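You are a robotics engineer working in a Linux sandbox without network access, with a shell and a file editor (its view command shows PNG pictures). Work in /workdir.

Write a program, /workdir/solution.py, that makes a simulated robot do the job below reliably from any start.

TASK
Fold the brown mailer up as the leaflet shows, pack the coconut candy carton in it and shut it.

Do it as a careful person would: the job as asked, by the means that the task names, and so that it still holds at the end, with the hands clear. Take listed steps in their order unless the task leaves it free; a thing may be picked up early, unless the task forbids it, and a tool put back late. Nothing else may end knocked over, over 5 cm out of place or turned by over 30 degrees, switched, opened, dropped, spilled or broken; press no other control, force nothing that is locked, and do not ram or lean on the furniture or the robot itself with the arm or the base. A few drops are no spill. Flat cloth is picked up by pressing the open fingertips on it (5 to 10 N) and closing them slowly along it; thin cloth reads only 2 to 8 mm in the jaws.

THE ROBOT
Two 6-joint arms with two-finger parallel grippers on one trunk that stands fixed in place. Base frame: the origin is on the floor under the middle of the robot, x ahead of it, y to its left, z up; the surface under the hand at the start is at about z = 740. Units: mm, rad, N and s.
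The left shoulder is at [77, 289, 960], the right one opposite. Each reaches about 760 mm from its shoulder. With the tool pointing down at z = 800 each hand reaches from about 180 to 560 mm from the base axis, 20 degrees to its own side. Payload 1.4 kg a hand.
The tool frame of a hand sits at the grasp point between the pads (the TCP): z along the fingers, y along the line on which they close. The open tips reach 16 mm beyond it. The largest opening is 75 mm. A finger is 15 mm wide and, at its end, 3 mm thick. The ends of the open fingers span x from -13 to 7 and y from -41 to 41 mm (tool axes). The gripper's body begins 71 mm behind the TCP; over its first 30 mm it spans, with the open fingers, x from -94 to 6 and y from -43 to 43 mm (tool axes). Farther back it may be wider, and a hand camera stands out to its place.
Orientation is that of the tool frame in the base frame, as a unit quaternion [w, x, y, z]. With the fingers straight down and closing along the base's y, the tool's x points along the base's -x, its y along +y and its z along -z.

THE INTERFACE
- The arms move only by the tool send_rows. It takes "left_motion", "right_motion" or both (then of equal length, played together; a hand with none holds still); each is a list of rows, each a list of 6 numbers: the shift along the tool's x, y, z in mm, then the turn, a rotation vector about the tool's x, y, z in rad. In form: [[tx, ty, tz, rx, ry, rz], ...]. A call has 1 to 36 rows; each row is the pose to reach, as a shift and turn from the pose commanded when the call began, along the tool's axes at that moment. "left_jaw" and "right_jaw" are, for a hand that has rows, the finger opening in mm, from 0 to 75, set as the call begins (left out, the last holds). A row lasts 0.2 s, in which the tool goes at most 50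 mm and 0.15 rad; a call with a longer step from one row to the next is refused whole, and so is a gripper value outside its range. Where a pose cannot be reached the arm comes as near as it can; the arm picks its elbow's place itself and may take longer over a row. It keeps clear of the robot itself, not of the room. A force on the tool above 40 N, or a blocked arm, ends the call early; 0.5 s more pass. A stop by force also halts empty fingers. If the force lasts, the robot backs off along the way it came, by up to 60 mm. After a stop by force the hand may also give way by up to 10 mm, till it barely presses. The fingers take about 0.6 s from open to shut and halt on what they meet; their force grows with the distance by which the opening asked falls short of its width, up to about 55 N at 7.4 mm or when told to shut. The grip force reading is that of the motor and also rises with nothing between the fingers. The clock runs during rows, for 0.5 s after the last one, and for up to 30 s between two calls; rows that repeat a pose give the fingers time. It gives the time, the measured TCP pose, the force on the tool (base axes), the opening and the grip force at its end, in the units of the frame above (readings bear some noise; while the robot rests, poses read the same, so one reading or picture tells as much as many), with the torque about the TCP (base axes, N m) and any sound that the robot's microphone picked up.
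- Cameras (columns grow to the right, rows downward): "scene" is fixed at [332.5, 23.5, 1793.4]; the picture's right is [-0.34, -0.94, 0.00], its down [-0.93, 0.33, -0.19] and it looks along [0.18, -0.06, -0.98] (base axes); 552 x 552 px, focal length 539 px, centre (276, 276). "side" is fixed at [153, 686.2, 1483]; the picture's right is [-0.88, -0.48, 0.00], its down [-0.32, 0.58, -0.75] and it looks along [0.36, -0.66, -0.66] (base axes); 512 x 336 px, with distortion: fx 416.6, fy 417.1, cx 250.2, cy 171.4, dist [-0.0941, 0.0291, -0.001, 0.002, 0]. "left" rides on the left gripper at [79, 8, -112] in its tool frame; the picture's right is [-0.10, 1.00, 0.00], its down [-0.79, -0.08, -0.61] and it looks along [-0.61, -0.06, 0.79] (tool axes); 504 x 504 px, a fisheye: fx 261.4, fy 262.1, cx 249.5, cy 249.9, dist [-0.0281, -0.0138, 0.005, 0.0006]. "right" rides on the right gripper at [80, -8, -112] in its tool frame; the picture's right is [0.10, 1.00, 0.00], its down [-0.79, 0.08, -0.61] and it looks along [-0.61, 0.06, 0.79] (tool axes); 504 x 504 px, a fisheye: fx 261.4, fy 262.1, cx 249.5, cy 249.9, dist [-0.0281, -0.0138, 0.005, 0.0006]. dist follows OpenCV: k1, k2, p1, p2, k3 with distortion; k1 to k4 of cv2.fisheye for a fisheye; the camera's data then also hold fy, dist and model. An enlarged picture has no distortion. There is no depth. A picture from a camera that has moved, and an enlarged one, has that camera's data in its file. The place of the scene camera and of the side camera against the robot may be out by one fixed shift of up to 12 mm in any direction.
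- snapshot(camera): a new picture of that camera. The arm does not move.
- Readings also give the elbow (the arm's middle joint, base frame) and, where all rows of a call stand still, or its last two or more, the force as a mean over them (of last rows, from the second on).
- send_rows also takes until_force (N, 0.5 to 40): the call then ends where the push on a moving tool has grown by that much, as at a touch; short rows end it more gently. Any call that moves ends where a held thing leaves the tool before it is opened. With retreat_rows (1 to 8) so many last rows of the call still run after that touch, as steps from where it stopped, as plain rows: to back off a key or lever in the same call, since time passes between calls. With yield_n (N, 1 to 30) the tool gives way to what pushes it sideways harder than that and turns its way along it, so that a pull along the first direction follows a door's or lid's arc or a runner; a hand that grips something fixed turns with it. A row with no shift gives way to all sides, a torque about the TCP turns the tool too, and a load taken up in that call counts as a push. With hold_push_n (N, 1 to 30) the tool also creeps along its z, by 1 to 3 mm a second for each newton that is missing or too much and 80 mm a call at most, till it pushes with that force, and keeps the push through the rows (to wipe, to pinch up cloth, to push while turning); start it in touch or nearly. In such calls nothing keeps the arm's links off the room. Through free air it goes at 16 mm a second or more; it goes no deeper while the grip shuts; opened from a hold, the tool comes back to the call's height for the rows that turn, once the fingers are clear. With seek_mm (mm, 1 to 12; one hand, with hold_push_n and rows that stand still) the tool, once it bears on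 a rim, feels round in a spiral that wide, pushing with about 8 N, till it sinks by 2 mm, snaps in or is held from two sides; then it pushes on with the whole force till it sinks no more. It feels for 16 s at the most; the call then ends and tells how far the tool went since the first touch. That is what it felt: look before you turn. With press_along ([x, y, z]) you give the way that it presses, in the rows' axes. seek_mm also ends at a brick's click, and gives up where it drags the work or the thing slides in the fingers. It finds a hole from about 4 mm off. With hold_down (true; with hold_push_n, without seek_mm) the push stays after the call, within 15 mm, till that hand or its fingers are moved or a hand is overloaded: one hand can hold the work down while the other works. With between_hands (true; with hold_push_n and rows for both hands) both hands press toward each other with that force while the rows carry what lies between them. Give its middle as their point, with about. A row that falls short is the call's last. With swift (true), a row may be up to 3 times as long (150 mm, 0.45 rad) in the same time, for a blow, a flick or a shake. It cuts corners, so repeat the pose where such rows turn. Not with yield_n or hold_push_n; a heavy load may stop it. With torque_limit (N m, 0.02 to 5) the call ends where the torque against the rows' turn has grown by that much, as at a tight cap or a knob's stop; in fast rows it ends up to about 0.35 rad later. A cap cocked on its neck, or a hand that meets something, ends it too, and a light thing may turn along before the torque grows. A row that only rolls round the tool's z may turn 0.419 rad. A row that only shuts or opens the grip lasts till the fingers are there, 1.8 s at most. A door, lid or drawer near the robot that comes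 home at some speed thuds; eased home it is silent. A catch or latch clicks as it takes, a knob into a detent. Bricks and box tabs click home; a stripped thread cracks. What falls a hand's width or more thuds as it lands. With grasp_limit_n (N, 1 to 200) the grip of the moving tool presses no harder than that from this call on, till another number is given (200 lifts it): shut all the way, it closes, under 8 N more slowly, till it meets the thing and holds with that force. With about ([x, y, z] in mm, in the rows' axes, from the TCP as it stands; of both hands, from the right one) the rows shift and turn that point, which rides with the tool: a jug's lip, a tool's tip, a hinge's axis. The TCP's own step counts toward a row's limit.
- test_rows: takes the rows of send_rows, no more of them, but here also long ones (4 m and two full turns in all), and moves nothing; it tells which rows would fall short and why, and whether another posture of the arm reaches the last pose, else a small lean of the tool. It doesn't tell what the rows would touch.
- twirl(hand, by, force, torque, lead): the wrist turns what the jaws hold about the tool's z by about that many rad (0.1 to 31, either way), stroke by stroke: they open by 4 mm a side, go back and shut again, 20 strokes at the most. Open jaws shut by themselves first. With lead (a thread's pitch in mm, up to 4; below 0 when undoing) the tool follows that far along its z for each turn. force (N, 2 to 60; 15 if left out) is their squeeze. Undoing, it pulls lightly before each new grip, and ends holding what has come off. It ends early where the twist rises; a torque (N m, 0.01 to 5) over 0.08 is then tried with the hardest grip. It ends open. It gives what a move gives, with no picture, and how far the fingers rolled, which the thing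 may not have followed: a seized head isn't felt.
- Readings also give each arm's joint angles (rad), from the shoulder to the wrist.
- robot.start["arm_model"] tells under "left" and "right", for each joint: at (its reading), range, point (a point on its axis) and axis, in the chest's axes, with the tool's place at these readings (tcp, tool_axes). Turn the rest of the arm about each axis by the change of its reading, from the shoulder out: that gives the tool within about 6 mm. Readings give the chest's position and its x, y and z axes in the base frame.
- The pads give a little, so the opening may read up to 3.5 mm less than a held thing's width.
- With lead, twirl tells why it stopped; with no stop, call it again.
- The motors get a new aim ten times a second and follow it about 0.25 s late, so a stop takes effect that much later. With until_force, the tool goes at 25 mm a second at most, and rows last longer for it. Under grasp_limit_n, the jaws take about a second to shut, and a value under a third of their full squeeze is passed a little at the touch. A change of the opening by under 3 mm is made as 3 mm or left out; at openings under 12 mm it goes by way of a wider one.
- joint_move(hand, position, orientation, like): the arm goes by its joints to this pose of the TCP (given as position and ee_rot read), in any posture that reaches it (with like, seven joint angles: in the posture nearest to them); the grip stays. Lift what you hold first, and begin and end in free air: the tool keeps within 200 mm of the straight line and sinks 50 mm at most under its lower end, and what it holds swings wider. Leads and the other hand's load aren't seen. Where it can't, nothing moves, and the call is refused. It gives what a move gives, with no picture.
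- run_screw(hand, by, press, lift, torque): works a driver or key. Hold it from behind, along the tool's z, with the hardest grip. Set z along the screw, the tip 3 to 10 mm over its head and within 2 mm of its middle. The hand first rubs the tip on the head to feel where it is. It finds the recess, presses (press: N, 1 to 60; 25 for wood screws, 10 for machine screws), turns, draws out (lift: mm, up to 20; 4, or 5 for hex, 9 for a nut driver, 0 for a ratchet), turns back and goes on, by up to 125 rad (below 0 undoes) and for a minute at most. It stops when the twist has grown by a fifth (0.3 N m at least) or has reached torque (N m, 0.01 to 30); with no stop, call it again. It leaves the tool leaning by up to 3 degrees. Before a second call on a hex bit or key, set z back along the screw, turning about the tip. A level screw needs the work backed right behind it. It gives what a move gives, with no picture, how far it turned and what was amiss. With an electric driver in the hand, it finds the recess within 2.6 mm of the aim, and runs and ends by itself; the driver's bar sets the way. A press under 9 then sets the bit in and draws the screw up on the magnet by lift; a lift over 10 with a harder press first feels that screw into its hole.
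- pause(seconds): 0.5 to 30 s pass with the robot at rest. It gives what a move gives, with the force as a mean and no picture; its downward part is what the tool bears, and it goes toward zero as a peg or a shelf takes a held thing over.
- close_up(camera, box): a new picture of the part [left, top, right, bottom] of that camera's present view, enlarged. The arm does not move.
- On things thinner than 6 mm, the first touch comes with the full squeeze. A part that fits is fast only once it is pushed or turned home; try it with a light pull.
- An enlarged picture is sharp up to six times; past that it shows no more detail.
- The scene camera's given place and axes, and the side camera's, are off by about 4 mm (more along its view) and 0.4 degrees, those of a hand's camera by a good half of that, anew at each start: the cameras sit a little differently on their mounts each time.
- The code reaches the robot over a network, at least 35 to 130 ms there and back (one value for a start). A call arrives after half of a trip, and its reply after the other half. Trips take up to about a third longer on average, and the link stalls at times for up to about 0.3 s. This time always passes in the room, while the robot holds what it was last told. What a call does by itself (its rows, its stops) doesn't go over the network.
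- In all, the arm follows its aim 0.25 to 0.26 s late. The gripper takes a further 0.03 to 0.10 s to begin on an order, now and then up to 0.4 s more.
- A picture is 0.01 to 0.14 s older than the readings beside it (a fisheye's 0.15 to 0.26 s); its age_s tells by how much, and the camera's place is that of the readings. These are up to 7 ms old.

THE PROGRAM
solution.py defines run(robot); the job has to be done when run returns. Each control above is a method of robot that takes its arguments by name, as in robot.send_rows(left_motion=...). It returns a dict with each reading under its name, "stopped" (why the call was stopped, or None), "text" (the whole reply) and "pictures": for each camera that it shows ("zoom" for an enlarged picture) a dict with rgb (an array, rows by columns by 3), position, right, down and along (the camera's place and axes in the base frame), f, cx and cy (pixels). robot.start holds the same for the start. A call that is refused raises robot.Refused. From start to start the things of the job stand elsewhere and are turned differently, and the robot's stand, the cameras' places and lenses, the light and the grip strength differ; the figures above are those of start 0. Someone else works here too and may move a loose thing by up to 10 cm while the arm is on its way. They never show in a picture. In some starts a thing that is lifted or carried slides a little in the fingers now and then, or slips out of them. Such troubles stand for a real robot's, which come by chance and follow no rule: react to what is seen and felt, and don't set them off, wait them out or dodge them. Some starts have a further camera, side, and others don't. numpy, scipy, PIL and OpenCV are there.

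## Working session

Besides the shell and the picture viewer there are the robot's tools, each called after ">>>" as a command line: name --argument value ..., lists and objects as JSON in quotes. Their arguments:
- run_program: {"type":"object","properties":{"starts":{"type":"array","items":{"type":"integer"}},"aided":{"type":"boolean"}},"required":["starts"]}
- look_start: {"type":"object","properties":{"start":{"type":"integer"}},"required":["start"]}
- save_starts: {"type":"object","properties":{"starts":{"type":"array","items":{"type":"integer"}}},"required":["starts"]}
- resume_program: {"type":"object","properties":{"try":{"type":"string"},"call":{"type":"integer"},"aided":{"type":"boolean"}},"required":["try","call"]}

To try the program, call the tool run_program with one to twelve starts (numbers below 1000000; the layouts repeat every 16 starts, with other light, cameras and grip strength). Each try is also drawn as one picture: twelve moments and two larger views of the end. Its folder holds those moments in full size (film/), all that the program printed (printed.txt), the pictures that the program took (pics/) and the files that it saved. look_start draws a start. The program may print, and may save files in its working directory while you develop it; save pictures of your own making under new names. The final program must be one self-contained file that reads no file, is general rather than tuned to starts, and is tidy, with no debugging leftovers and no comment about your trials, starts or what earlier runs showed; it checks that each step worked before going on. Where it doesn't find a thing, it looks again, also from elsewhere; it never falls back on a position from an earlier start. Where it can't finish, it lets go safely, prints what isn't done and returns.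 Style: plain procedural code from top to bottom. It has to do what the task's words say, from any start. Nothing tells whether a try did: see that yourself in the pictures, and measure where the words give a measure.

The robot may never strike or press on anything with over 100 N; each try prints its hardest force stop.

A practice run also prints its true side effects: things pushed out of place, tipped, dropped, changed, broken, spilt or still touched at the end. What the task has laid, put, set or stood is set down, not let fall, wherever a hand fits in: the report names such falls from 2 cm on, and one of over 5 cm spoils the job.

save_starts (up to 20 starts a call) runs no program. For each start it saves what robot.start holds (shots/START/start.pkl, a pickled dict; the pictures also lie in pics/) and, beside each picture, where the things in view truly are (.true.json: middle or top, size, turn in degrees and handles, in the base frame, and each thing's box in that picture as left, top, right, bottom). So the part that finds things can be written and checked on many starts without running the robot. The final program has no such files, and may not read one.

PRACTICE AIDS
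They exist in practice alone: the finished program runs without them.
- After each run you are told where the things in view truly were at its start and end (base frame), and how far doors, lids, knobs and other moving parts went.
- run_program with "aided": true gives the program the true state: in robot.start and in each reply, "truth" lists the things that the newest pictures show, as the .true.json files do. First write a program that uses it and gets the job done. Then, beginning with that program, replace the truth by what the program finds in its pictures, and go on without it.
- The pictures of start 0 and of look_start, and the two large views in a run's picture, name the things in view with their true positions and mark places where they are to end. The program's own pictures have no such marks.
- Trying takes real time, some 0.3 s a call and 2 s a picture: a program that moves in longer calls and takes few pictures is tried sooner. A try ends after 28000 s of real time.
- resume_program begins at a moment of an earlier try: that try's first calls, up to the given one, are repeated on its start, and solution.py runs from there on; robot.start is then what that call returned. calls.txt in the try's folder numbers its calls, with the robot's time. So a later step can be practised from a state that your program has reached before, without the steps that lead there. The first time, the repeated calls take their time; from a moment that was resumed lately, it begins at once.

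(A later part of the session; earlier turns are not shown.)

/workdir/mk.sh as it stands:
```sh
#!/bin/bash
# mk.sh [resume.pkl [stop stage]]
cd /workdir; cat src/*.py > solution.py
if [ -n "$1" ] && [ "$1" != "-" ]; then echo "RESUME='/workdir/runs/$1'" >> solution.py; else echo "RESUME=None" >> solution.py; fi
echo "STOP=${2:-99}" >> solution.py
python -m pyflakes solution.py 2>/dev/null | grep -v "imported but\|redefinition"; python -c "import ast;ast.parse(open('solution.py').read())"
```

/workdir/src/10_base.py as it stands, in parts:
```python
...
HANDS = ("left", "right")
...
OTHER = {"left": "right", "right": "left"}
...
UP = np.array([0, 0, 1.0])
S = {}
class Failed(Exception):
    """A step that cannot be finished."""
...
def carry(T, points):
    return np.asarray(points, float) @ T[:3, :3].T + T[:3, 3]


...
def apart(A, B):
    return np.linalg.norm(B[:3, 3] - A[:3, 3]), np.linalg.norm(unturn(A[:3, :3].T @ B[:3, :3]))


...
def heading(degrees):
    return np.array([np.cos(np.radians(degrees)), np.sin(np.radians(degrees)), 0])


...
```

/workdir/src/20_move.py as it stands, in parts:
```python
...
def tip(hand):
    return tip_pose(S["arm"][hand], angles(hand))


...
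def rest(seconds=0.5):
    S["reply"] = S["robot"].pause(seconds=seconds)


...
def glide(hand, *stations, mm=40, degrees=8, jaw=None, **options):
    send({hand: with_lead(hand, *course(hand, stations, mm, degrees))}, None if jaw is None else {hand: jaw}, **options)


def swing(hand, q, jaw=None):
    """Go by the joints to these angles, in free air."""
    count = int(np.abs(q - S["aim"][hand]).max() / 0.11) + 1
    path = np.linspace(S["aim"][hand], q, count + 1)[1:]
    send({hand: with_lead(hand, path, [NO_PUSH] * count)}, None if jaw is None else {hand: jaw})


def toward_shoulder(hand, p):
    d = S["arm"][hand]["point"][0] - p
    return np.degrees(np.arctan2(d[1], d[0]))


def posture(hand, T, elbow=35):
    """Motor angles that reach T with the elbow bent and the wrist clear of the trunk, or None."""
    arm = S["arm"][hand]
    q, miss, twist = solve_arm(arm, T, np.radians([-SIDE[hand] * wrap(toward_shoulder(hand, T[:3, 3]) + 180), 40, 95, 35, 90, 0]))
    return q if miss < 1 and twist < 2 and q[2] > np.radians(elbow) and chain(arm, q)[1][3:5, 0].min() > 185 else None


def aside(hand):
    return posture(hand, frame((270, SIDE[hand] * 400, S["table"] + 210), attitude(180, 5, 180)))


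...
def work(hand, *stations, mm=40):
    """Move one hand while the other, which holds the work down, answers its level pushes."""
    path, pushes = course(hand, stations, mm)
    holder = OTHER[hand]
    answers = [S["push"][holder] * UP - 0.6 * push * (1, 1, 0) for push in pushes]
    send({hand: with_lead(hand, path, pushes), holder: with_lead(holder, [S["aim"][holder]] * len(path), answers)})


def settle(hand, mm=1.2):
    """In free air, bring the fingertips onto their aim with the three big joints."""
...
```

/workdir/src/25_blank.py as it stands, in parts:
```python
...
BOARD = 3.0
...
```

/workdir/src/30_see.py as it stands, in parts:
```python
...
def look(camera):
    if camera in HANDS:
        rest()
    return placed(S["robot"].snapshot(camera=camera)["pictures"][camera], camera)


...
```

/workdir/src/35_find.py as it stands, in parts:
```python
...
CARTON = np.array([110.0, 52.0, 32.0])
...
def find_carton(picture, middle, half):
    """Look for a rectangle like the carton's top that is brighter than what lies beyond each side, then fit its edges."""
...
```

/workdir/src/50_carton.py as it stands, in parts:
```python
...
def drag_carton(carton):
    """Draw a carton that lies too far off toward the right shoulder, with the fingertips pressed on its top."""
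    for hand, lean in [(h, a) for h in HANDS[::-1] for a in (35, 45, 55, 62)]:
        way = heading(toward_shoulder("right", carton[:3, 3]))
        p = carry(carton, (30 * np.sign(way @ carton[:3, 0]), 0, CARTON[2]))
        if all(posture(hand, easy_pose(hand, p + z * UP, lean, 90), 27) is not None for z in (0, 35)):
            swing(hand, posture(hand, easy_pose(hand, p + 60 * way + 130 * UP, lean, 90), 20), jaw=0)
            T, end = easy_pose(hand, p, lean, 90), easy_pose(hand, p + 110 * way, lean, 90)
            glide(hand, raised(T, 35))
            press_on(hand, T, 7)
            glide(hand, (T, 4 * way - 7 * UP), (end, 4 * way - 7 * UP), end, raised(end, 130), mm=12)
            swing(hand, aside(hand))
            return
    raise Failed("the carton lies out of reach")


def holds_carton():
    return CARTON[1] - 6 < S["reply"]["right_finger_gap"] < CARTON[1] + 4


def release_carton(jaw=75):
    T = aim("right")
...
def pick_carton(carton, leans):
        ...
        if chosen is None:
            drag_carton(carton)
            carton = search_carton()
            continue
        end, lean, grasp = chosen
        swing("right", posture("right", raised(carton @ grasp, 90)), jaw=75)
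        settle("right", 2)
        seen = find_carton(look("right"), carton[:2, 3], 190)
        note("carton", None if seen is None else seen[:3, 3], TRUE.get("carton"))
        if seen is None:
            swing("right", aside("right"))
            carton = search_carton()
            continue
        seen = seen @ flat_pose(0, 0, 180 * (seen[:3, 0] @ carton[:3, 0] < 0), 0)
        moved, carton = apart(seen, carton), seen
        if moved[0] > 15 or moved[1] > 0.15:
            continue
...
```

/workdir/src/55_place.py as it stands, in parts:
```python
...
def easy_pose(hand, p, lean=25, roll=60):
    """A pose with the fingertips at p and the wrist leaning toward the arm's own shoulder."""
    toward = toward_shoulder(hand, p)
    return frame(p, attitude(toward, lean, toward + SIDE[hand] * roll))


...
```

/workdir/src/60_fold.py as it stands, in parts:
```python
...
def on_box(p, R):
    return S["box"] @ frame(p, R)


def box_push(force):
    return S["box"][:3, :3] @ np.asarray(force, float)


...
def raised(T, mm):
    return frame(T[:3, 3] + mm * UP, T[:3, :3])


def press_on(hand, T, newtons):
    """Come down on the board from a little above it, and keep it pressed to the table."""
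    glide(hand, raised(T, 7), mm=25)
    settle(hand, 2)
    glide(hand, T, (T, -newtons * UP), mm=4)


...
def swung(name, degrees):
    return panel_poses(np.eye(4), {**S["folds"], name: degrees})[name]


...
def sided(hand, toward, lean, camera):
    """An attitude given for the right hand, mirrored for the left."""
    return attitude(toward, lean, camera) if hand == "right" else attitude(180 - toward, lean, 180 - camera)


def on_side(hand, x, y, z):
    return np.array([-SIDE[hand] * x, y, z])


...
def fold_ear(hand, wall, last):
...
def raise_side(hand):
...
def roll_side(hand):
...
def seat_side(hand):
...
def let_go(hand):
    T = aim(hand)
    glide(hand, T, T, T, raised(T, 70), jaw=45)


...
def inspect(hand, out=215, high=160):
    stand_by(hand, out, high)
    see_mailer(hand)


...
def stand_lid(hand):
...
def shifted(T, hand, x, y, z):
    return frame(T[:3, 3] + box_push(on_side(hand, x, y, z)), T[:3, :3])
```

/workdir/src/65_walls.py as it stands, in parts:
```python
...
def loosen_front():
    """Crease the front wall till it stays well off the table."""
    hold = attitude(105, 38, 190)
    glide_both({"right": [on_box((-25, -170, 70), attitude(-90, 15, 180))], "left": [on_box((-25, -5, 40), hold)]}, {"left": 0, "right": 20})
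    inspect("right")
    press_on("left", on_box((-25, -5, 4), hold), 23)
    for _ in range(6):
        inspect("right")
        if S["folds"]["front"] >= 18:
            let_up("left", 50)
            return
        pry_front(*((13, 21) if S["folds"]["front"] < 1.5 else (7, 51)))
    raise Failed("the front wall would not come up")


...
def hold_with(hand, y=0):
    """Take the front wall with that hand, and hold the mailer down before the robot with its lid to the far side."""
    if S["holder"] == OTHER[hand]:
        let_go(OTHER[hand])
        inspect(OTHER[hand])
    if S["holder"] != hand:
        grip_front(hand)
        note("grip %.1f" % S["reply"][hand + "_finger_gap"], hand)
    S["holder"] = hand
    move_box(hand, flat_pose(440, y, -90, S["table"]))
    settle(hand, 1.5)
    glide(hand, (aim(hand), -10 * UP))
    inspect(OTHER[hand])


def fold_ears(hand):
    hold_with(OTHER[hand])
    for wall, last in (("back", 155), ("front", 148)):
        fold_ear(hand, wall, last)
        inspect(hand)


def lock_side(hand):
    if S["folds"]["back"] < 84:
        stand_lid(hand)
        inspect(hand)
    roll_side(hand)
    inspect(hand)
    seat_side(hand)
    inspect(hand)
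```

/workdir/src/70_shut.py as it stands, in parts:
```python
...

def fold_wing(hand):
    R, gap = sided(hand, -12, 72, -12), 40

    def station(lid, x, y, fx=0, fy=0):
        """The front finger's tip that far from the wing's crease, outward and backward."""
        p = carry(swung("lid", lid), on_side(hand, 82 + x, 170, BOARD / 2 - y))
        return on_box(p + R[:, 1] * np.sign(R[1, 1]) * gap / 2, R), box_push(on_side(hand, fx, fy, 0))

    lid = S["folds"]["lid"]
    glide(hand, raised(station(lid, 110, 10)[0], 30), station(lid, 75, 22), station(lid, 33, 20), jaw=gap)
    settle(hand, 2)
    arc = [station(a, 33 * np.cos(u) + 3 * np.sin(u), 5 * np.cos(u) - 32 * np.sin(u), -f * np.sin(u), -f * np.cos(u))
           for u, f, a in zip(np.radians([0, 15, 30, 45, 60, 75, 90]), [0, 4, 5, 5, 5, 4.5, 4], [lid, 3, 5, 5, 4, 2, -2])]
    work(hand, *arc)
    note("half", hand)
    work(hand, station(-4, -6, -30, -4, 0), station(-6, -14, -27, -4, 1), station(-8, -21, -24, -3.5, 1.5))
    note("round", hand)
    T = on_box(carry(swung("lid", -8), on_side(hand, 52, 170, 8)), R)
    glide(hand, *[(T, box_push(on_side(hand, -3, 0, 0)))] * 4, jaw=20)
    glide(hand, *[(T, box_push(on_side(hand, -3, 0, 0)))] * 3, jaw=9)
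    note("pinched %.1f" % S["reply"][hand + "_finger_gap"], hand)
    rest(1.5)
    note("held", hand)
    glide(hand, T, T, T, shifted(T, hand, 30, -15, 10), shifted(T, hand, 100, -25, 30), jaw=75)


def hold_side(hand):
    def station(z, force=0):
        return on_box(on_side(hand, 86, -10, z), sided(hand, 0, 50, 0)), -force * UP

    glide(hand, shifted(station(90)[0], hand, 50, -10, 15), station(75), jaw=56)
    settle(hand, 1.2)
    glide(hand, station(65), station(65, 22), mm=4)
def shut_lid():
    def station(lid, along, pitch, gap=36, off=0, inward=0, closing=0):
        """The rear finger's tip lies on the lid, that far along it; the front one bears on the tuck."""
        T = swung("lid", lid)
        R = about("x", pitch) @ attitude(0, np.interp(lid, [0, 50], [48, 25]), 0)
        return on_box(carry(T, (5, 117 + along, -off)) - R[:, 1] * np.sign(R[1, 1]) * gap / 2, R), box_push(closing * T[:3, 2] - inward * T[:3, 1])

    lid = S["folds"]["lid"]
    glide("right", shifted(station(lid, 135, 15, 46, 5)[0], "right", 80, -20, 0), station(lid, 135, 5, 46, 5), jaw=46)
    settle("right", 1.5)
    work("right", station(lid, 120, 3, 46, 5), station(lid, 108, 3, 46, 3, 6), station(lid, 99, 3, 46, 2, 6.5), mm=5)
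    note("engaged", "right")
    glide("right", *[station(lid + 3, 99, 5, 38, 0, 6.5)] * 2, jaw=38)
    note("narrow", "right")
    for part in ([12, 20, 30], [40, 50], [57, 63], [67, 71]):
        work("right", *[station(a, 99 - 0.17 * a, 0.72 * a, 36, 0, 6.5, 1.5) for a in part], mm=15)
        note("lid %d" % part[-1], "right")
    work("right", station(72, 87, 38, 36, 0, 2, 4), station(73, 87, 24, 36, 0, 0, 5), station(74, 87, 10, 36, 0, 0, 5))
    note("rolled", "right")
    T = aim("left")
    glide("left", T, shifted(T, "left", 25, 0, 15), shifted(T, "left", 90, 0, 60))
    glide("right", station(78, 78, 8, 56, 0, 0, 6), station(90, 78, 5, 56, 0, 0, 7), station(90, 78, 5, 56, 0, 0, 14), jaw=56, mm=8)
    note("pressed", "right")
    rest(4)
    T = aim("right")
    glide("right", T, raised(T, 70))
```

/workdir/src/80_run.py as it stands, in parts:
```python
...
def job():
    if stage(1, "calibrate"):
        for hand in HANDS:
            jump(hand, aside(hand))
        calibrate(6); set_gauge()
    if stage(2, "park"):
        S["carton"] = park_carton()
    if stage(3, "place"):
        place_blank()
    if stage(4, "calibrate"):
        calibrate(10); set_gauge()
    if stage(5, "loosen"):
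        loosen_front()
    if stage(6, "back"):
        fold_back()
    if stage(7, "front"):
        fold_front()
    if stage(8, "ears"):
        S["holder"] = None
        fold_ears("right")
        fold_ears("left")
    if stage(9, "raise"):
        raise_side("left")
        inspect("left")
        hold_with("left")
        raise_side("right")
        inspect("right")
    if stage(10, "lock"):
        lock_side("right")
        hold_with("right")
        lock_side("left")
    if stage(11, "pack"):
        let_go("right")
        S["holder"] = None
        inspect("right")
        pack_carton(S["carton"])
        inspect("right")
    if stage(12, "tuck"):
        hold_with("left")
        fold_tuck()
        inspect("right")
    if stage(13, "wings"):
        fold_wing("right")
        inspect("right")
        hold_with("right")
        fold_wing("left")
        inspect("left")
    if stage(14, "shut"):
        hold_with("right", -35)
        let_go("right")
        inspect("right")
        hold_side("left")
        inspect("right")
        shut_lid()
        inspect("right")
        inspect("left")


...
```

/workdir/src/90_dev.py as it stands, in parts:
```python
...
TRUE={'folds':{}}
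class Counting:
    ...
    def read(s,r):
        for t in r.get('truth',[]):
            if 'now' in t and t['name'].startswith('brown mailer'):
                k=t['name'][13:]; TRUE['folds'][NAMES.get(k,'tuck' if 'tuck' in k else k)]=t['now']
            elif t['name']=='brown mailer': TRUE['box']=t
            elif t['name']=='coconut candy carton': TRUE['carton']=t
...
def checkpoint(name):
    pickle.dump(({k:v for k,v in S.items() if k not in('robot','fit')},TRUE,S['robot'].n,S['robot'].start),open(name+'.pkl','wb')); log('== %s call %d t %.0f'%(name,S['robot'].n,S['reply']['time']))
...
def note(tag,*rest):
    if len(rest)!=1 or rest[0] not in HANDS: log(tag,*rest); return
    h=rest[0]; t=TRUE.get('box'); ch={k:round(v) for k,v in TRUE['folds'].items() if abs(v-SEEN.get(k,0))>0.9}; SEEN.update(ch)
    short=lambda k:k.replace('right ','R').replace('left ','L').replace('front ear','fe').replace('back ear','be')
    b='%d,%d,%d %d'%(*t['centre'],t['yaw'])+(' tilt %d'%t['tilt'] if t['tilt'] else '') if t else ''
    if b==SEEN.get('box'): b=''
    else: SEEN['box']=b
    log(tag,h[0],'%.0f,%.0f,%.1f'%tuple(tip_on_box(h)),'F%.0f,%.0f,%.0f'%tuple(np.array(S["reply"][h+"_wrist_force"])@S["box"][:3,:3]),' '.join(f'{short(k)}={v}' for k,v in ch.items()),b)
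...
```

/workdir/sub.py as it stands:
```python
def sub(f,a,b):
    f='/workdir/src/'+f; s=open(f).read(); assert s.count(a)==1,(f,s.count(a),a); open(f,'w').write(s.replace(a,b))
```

View /workdir/v/a.png

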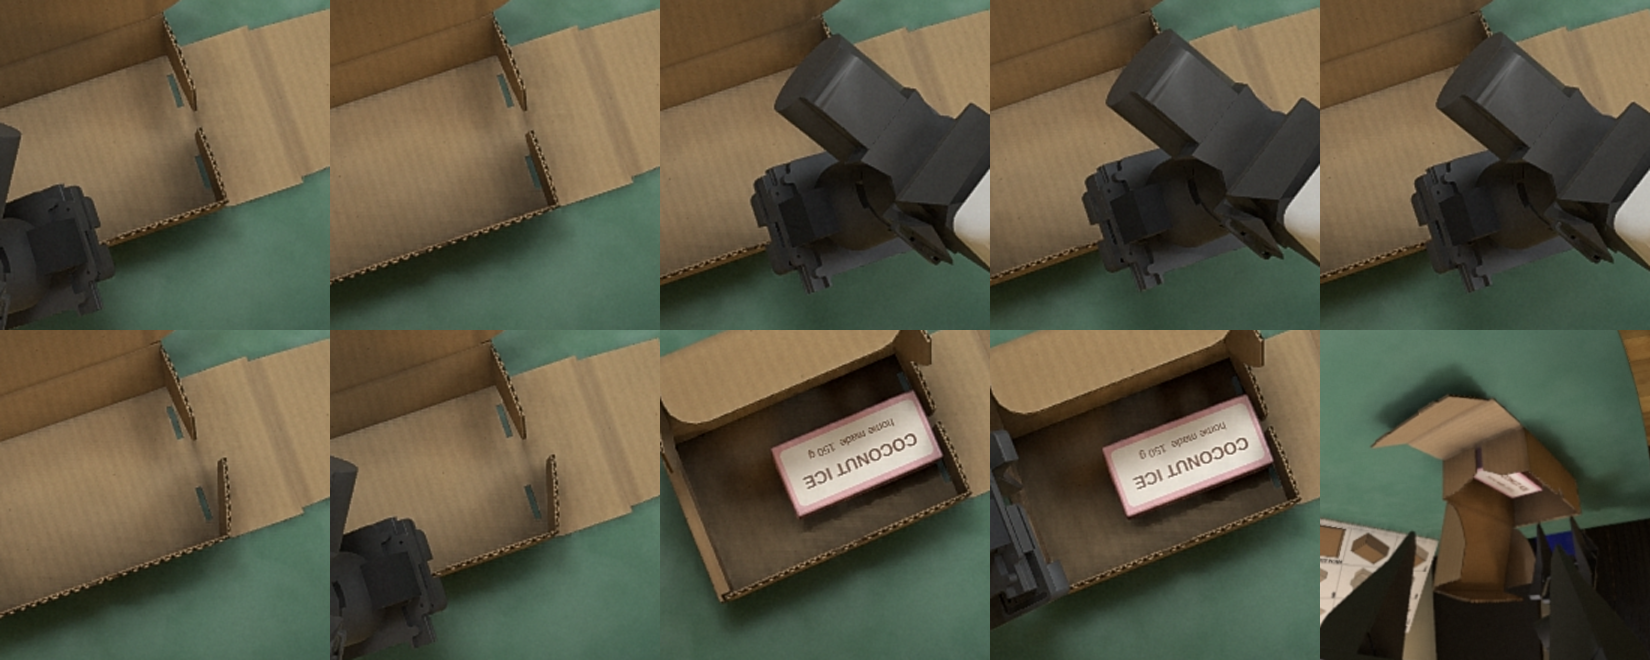

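```bash
cd /workdir && python - <<'E'
from sub import sub
import re
sub('50_carton.py','''    for hand, lean in [(h, a) for h in HANDS[::-1] for a in (35, 45, 55, 62)]:
        way = heading(toward_shoulder("right", carton[:3, 3]))
        p = carry(carton, (30 * np.sign(way @ carton[:3, 0]), 0, CARTON[2]))
        if all(posture(hand, easy_pose(hand, p + z * UP, lean, 90), 27) is not None for z in (0, 35)):
            swing(hand, posture(hand, easy_pose(hand, p + 60 * way + 130 * UP, lean, 90), 20), jaw=0)
            T, end = easy_pose(hand, p, lean, 90), easy_pose(hand, p + 110 * way, lean, 90)
            glide(hand, raised(T, 35))
            press_on(hand, T, 7)
            glide(hand, (T, 4 * way - 7 * UP), (end, 4 * way - 7 * UP), end, raised(end, 130), mm=12)
            swing(hand, aside(hand))
            return
''','''    way = heading(toward_shoulder("right", carton[:3, 3]))
    spot = (25 * np.sign(way @ carton[:3, 0]), 0, CARTON[2])
    for elbow, hand, lean in [(e, h, a) for e in (55, 45, 35) for h in HANDS[::-1] for a in (35, 45, 55, 62)]:
        p = carry(carton, spot)
        if all(posture(hand, easy_pose(hand, p + z * UP, lean, 90), elbow) is not None for z in (0, 35)):
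            swing(hand, posture(hand, easy_pose(hand, p + 60 * way + 110 * UP, lean, 90), 20), jaw=75)
            seen = find_carton(look(hand), carton[:2, 3], 190)
            note("drag", elbow, hand, lean, carton[:3, 3], None if seen is None else seen[:3, 3])
            if seen is not None and apart(seen, carton)[0] < 20:
                p += seen[:3, 3] - carton[:3, 3]
                T, end = easy_pose(hand, p, lean, 90), easy_pose(hand, p + 100 * way, lean, 90)
                glide(hand, raised(T, 35), jaw=0)
                press_on(hand, T, 7)
                note("pressed", tip(hand)[:3, 3] - p, S["reply"][hand + "_wrist_force"])
                glide(hand, (T, 4 * way - 7 * UP), (end, 4 * way - 7 * UP), end, raised(end, 130), mm=8)
            swing(hand, aside(hand))
            return
''')
sub('50_carton.py','TRUE.get("carton"))','carry(TRUE["gauge"], TRUE["carton"]["centre"]) if "carton" in TRUE else "")')
sub('65_walls.py','''    for _ in range(6):
        inspect("right")''','''    for attempt in range(8):
        inspect("right")''')
sub('65_walls.py','(13, 21) if','(min(16 + attempt, 19), 21) if')
s=open('src/65_walls.py').read()
s=s[:s.index('def fold_ears')]+'''def fold_ears(hand):
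    for wall, last in (("back", 155), ("front", 150)):
        for attempt in range(4):
            if S["folds"][f"{hand} {wall} ear"] > 82:
                break
            if attempt == 3:
                raise Failed(f"the {hand} {wall} ear would not stay in")
            fold_ear(hand, wall, last + 3 * attempt)
            inspect(hand)


def stand_side(hand):
    for _ in range(3):
        fold_ears(hand)
        raise_side(hand)
        inspect(hand)
        if S["folds"][hand + " outer"] > 35:
            return
    raise Failed(f"the {hand} side wall would not come up")


def lock_side(hand):
    for _ in range(3):
        if S["folds"]["back"] < 83:
            stand_lid(hand)
            inspect(hand)
        roll_side(hand)
        inspect(hand)
        if S["folds"][hand + " inner"] > 75 and S["folds"][hand + " outer"] > 80:
            seat_side(hand)
            inspect(hand)
            return
    raise Failed(f"the {hand} inner wall would not lock")


def set_wing(hand):
    for _ in range(3):
        hold_with(OTHER[hand])
        fold_wing(hand)
        inspect(hand)
        if S["folds"][hand + " wing"] > 85:
            return
    raise Failed(f"the {hand} wing would not stay folded")
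'''
open('src/65_walls.py','w').write(s)
sub('65_walls.py','''        let_go(OTHER[hand])
''','''        S["robot"].snapshot(camera=OTHER[hand]); note("before letting go", OTHER[hand])
        let_go(OTHER[hand]); note("let go", OTHER[hand])
''')
sub('65_walls.py','''        note("grip %.1f"''','''        S["robot"].snapshot(camera=hand); note("grip %.1f"''')
sub('80_run.py','''        fold_ears("right")
        fold_ears("left")
''','''        for hand in HANDS:
            hold_with(hand)
            fold_ears(OTHER[hand])
''')
sub('80_run.py','''        raise_side("left")
        inspect("left")
        hold_with("left")
        raise_side("right")
        inspect("right")
''','''        stand_side("left")
        hold_with("left")
        stand_side("right")
''')
sub('80_run.py','''        fold_wing("right")
        inspect("right")
        hold_with("right")
        fold_wing("left")
        inspect("left")
''','''        set_wing("right")
        set_wing("left")
''')
s=open('src/70_shut.py').read()
s=re.sub(r'def fold_wing.*?\n\n\ndef hold_side','''def fold_wing(hand):
    """Sweep the wing round with the front finger till the rear one is behind the lid, then pinch the wing onto the lid."""
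    R = sided(hand, -12, 72, -12)

    def station(lid, x, y, fx=0, fy=0, gap=66):
        """The front finger's tip that far from the wing's crease, outward and backward."""
        p = carry(swung("lid", lid), on_side(hand, 82 + x, 170, BOARD / 2 - y))
        return on_box(p + R[:, 1] * np.sign(R[1, 1]) * gap / 2, R), box_push(on_side(hand, fx, fy, 0))

    lid, wing = S["folds"]["lid"], S["folds"][hand + " wing"]
    arc = [station(a, 32 * np.cos(u) + 3 * np.sin(u), 5 * np.cos(u) - 30 * np.sin(u), -f * np.sin(u), -f * np.cos(u))
           for u, f, a in zip(np.radians([0, 15, 30, 45, 60, 75, 90]), [0, 4, 5, 5, 5, 4.5, 4], [lid, 3, 5, 5, 4, 1, -4])]
    if wing < 55:
        glide(hand, raised(station(lid, 110, 10)[0], 30), station(lid, 75, 22), station(lid, 33, 20), jaw=66)
    else:
        glide(hand, raised(station(lid, 110, -20)[0], 30), station(lid, 40, -26), jaw=66)
        arc = [station(lid, 18, -26), station(lid, 3, -26, -3)]
    settle(hand, 2)
    work(hand, *arc)
    note("half", hand)
    work(hand, station(-10, -8, -25, -4, 0.5), station(-15, -18, -21, -4, 1.5), station(-17, -28, -18, -3.5, 2))
    note("round", hand)
    glide(hand, *[station(-12, -30, -17, -3.5, 1, 32)] * 3, jaw=32)
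    note("narrow", hand)
    glide(hand, *[station(-10, -31, -8, -3, 0, 9)] * 4, jaw=9)
    note("pinched %.1f %.1f" % (S["reply"][hand + "_finger_gap"], S["reply"][hand + "_grip_force"]), hand)
    rest(2.5)
    T = station(-10, -31, -8, gap=9)[0]
    glide(hand, T, T, T, shifted(T, hand, 30, -15, 10), shifted(T, hand, 100, -25, 30), jaw=75)


def hold_side''',s,count=1,flags=re.S)
s=s.replace('''    glide("right", shifted(station(lid, 135, 15, 46, 5)[0], "right", 80, -20, 0), station(lid, 135, 5, 46, 5), jaw=46)''',
'''    glide("right", shifted(station(lid, 160, 5, 46, 5)[0], "right", 120, -30, 0), station(lid, 160, 5, 46, 5), station(lid, 142, 5, 46, 5), jaw=46)''')
s=s.replace("3, 46, 3, 6), station(lid, 99, 3, 46, 2, 6.5)","3, 46, 3, 4), station(lid, 99, 3, 46, 2, 4.5)").replace("38, 0, 6.5)] * 2","38, 0, 4.5)] * 2").replace("36, 0, 6.5, 1.5)","36, 0, 4.5, 1.5)")
open('src/70_shut.py','w').write(s)
sub('80_run.py','''        shut_lid()
''','''        checkpoint("held")
        shut_lid()
''')
E
./mk.sh; grep -n "engaged\|narrow\|^lid\|rolled\|pressed" runs/048_start11/printed.txt
```

```text
8:engaged r 11,32,150.9 F-0,-0,4 lid=5 tuck=118 
9:narrow r 14,28,133.1 F-1,5,1 lid=13 tuck=136 
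10:lid 30 r 18,-11,113.3 F-2,5,1 back=91 lid=35 tuck=134 427,-32,742 -91
11:lid 50 r 17,-22,98.1 F-2,2,3 lid=47 
12:lid 63 r 16,-25,88.6 F1,-1,4 lid=53 tuck=136 
13:lid 71 r 16,-24,82.0 F1,-1,5 lid=55 428,-32,742 -90
14:rolled r 15,-30,84.1 F3,-3,4 lid=64 tuck=129 428,-32,741 -90
15:pressed r 17,-49,54.4 F1,-2,10 Lwing=89 lid=91 tuck=89 424,-32,741 -90
```

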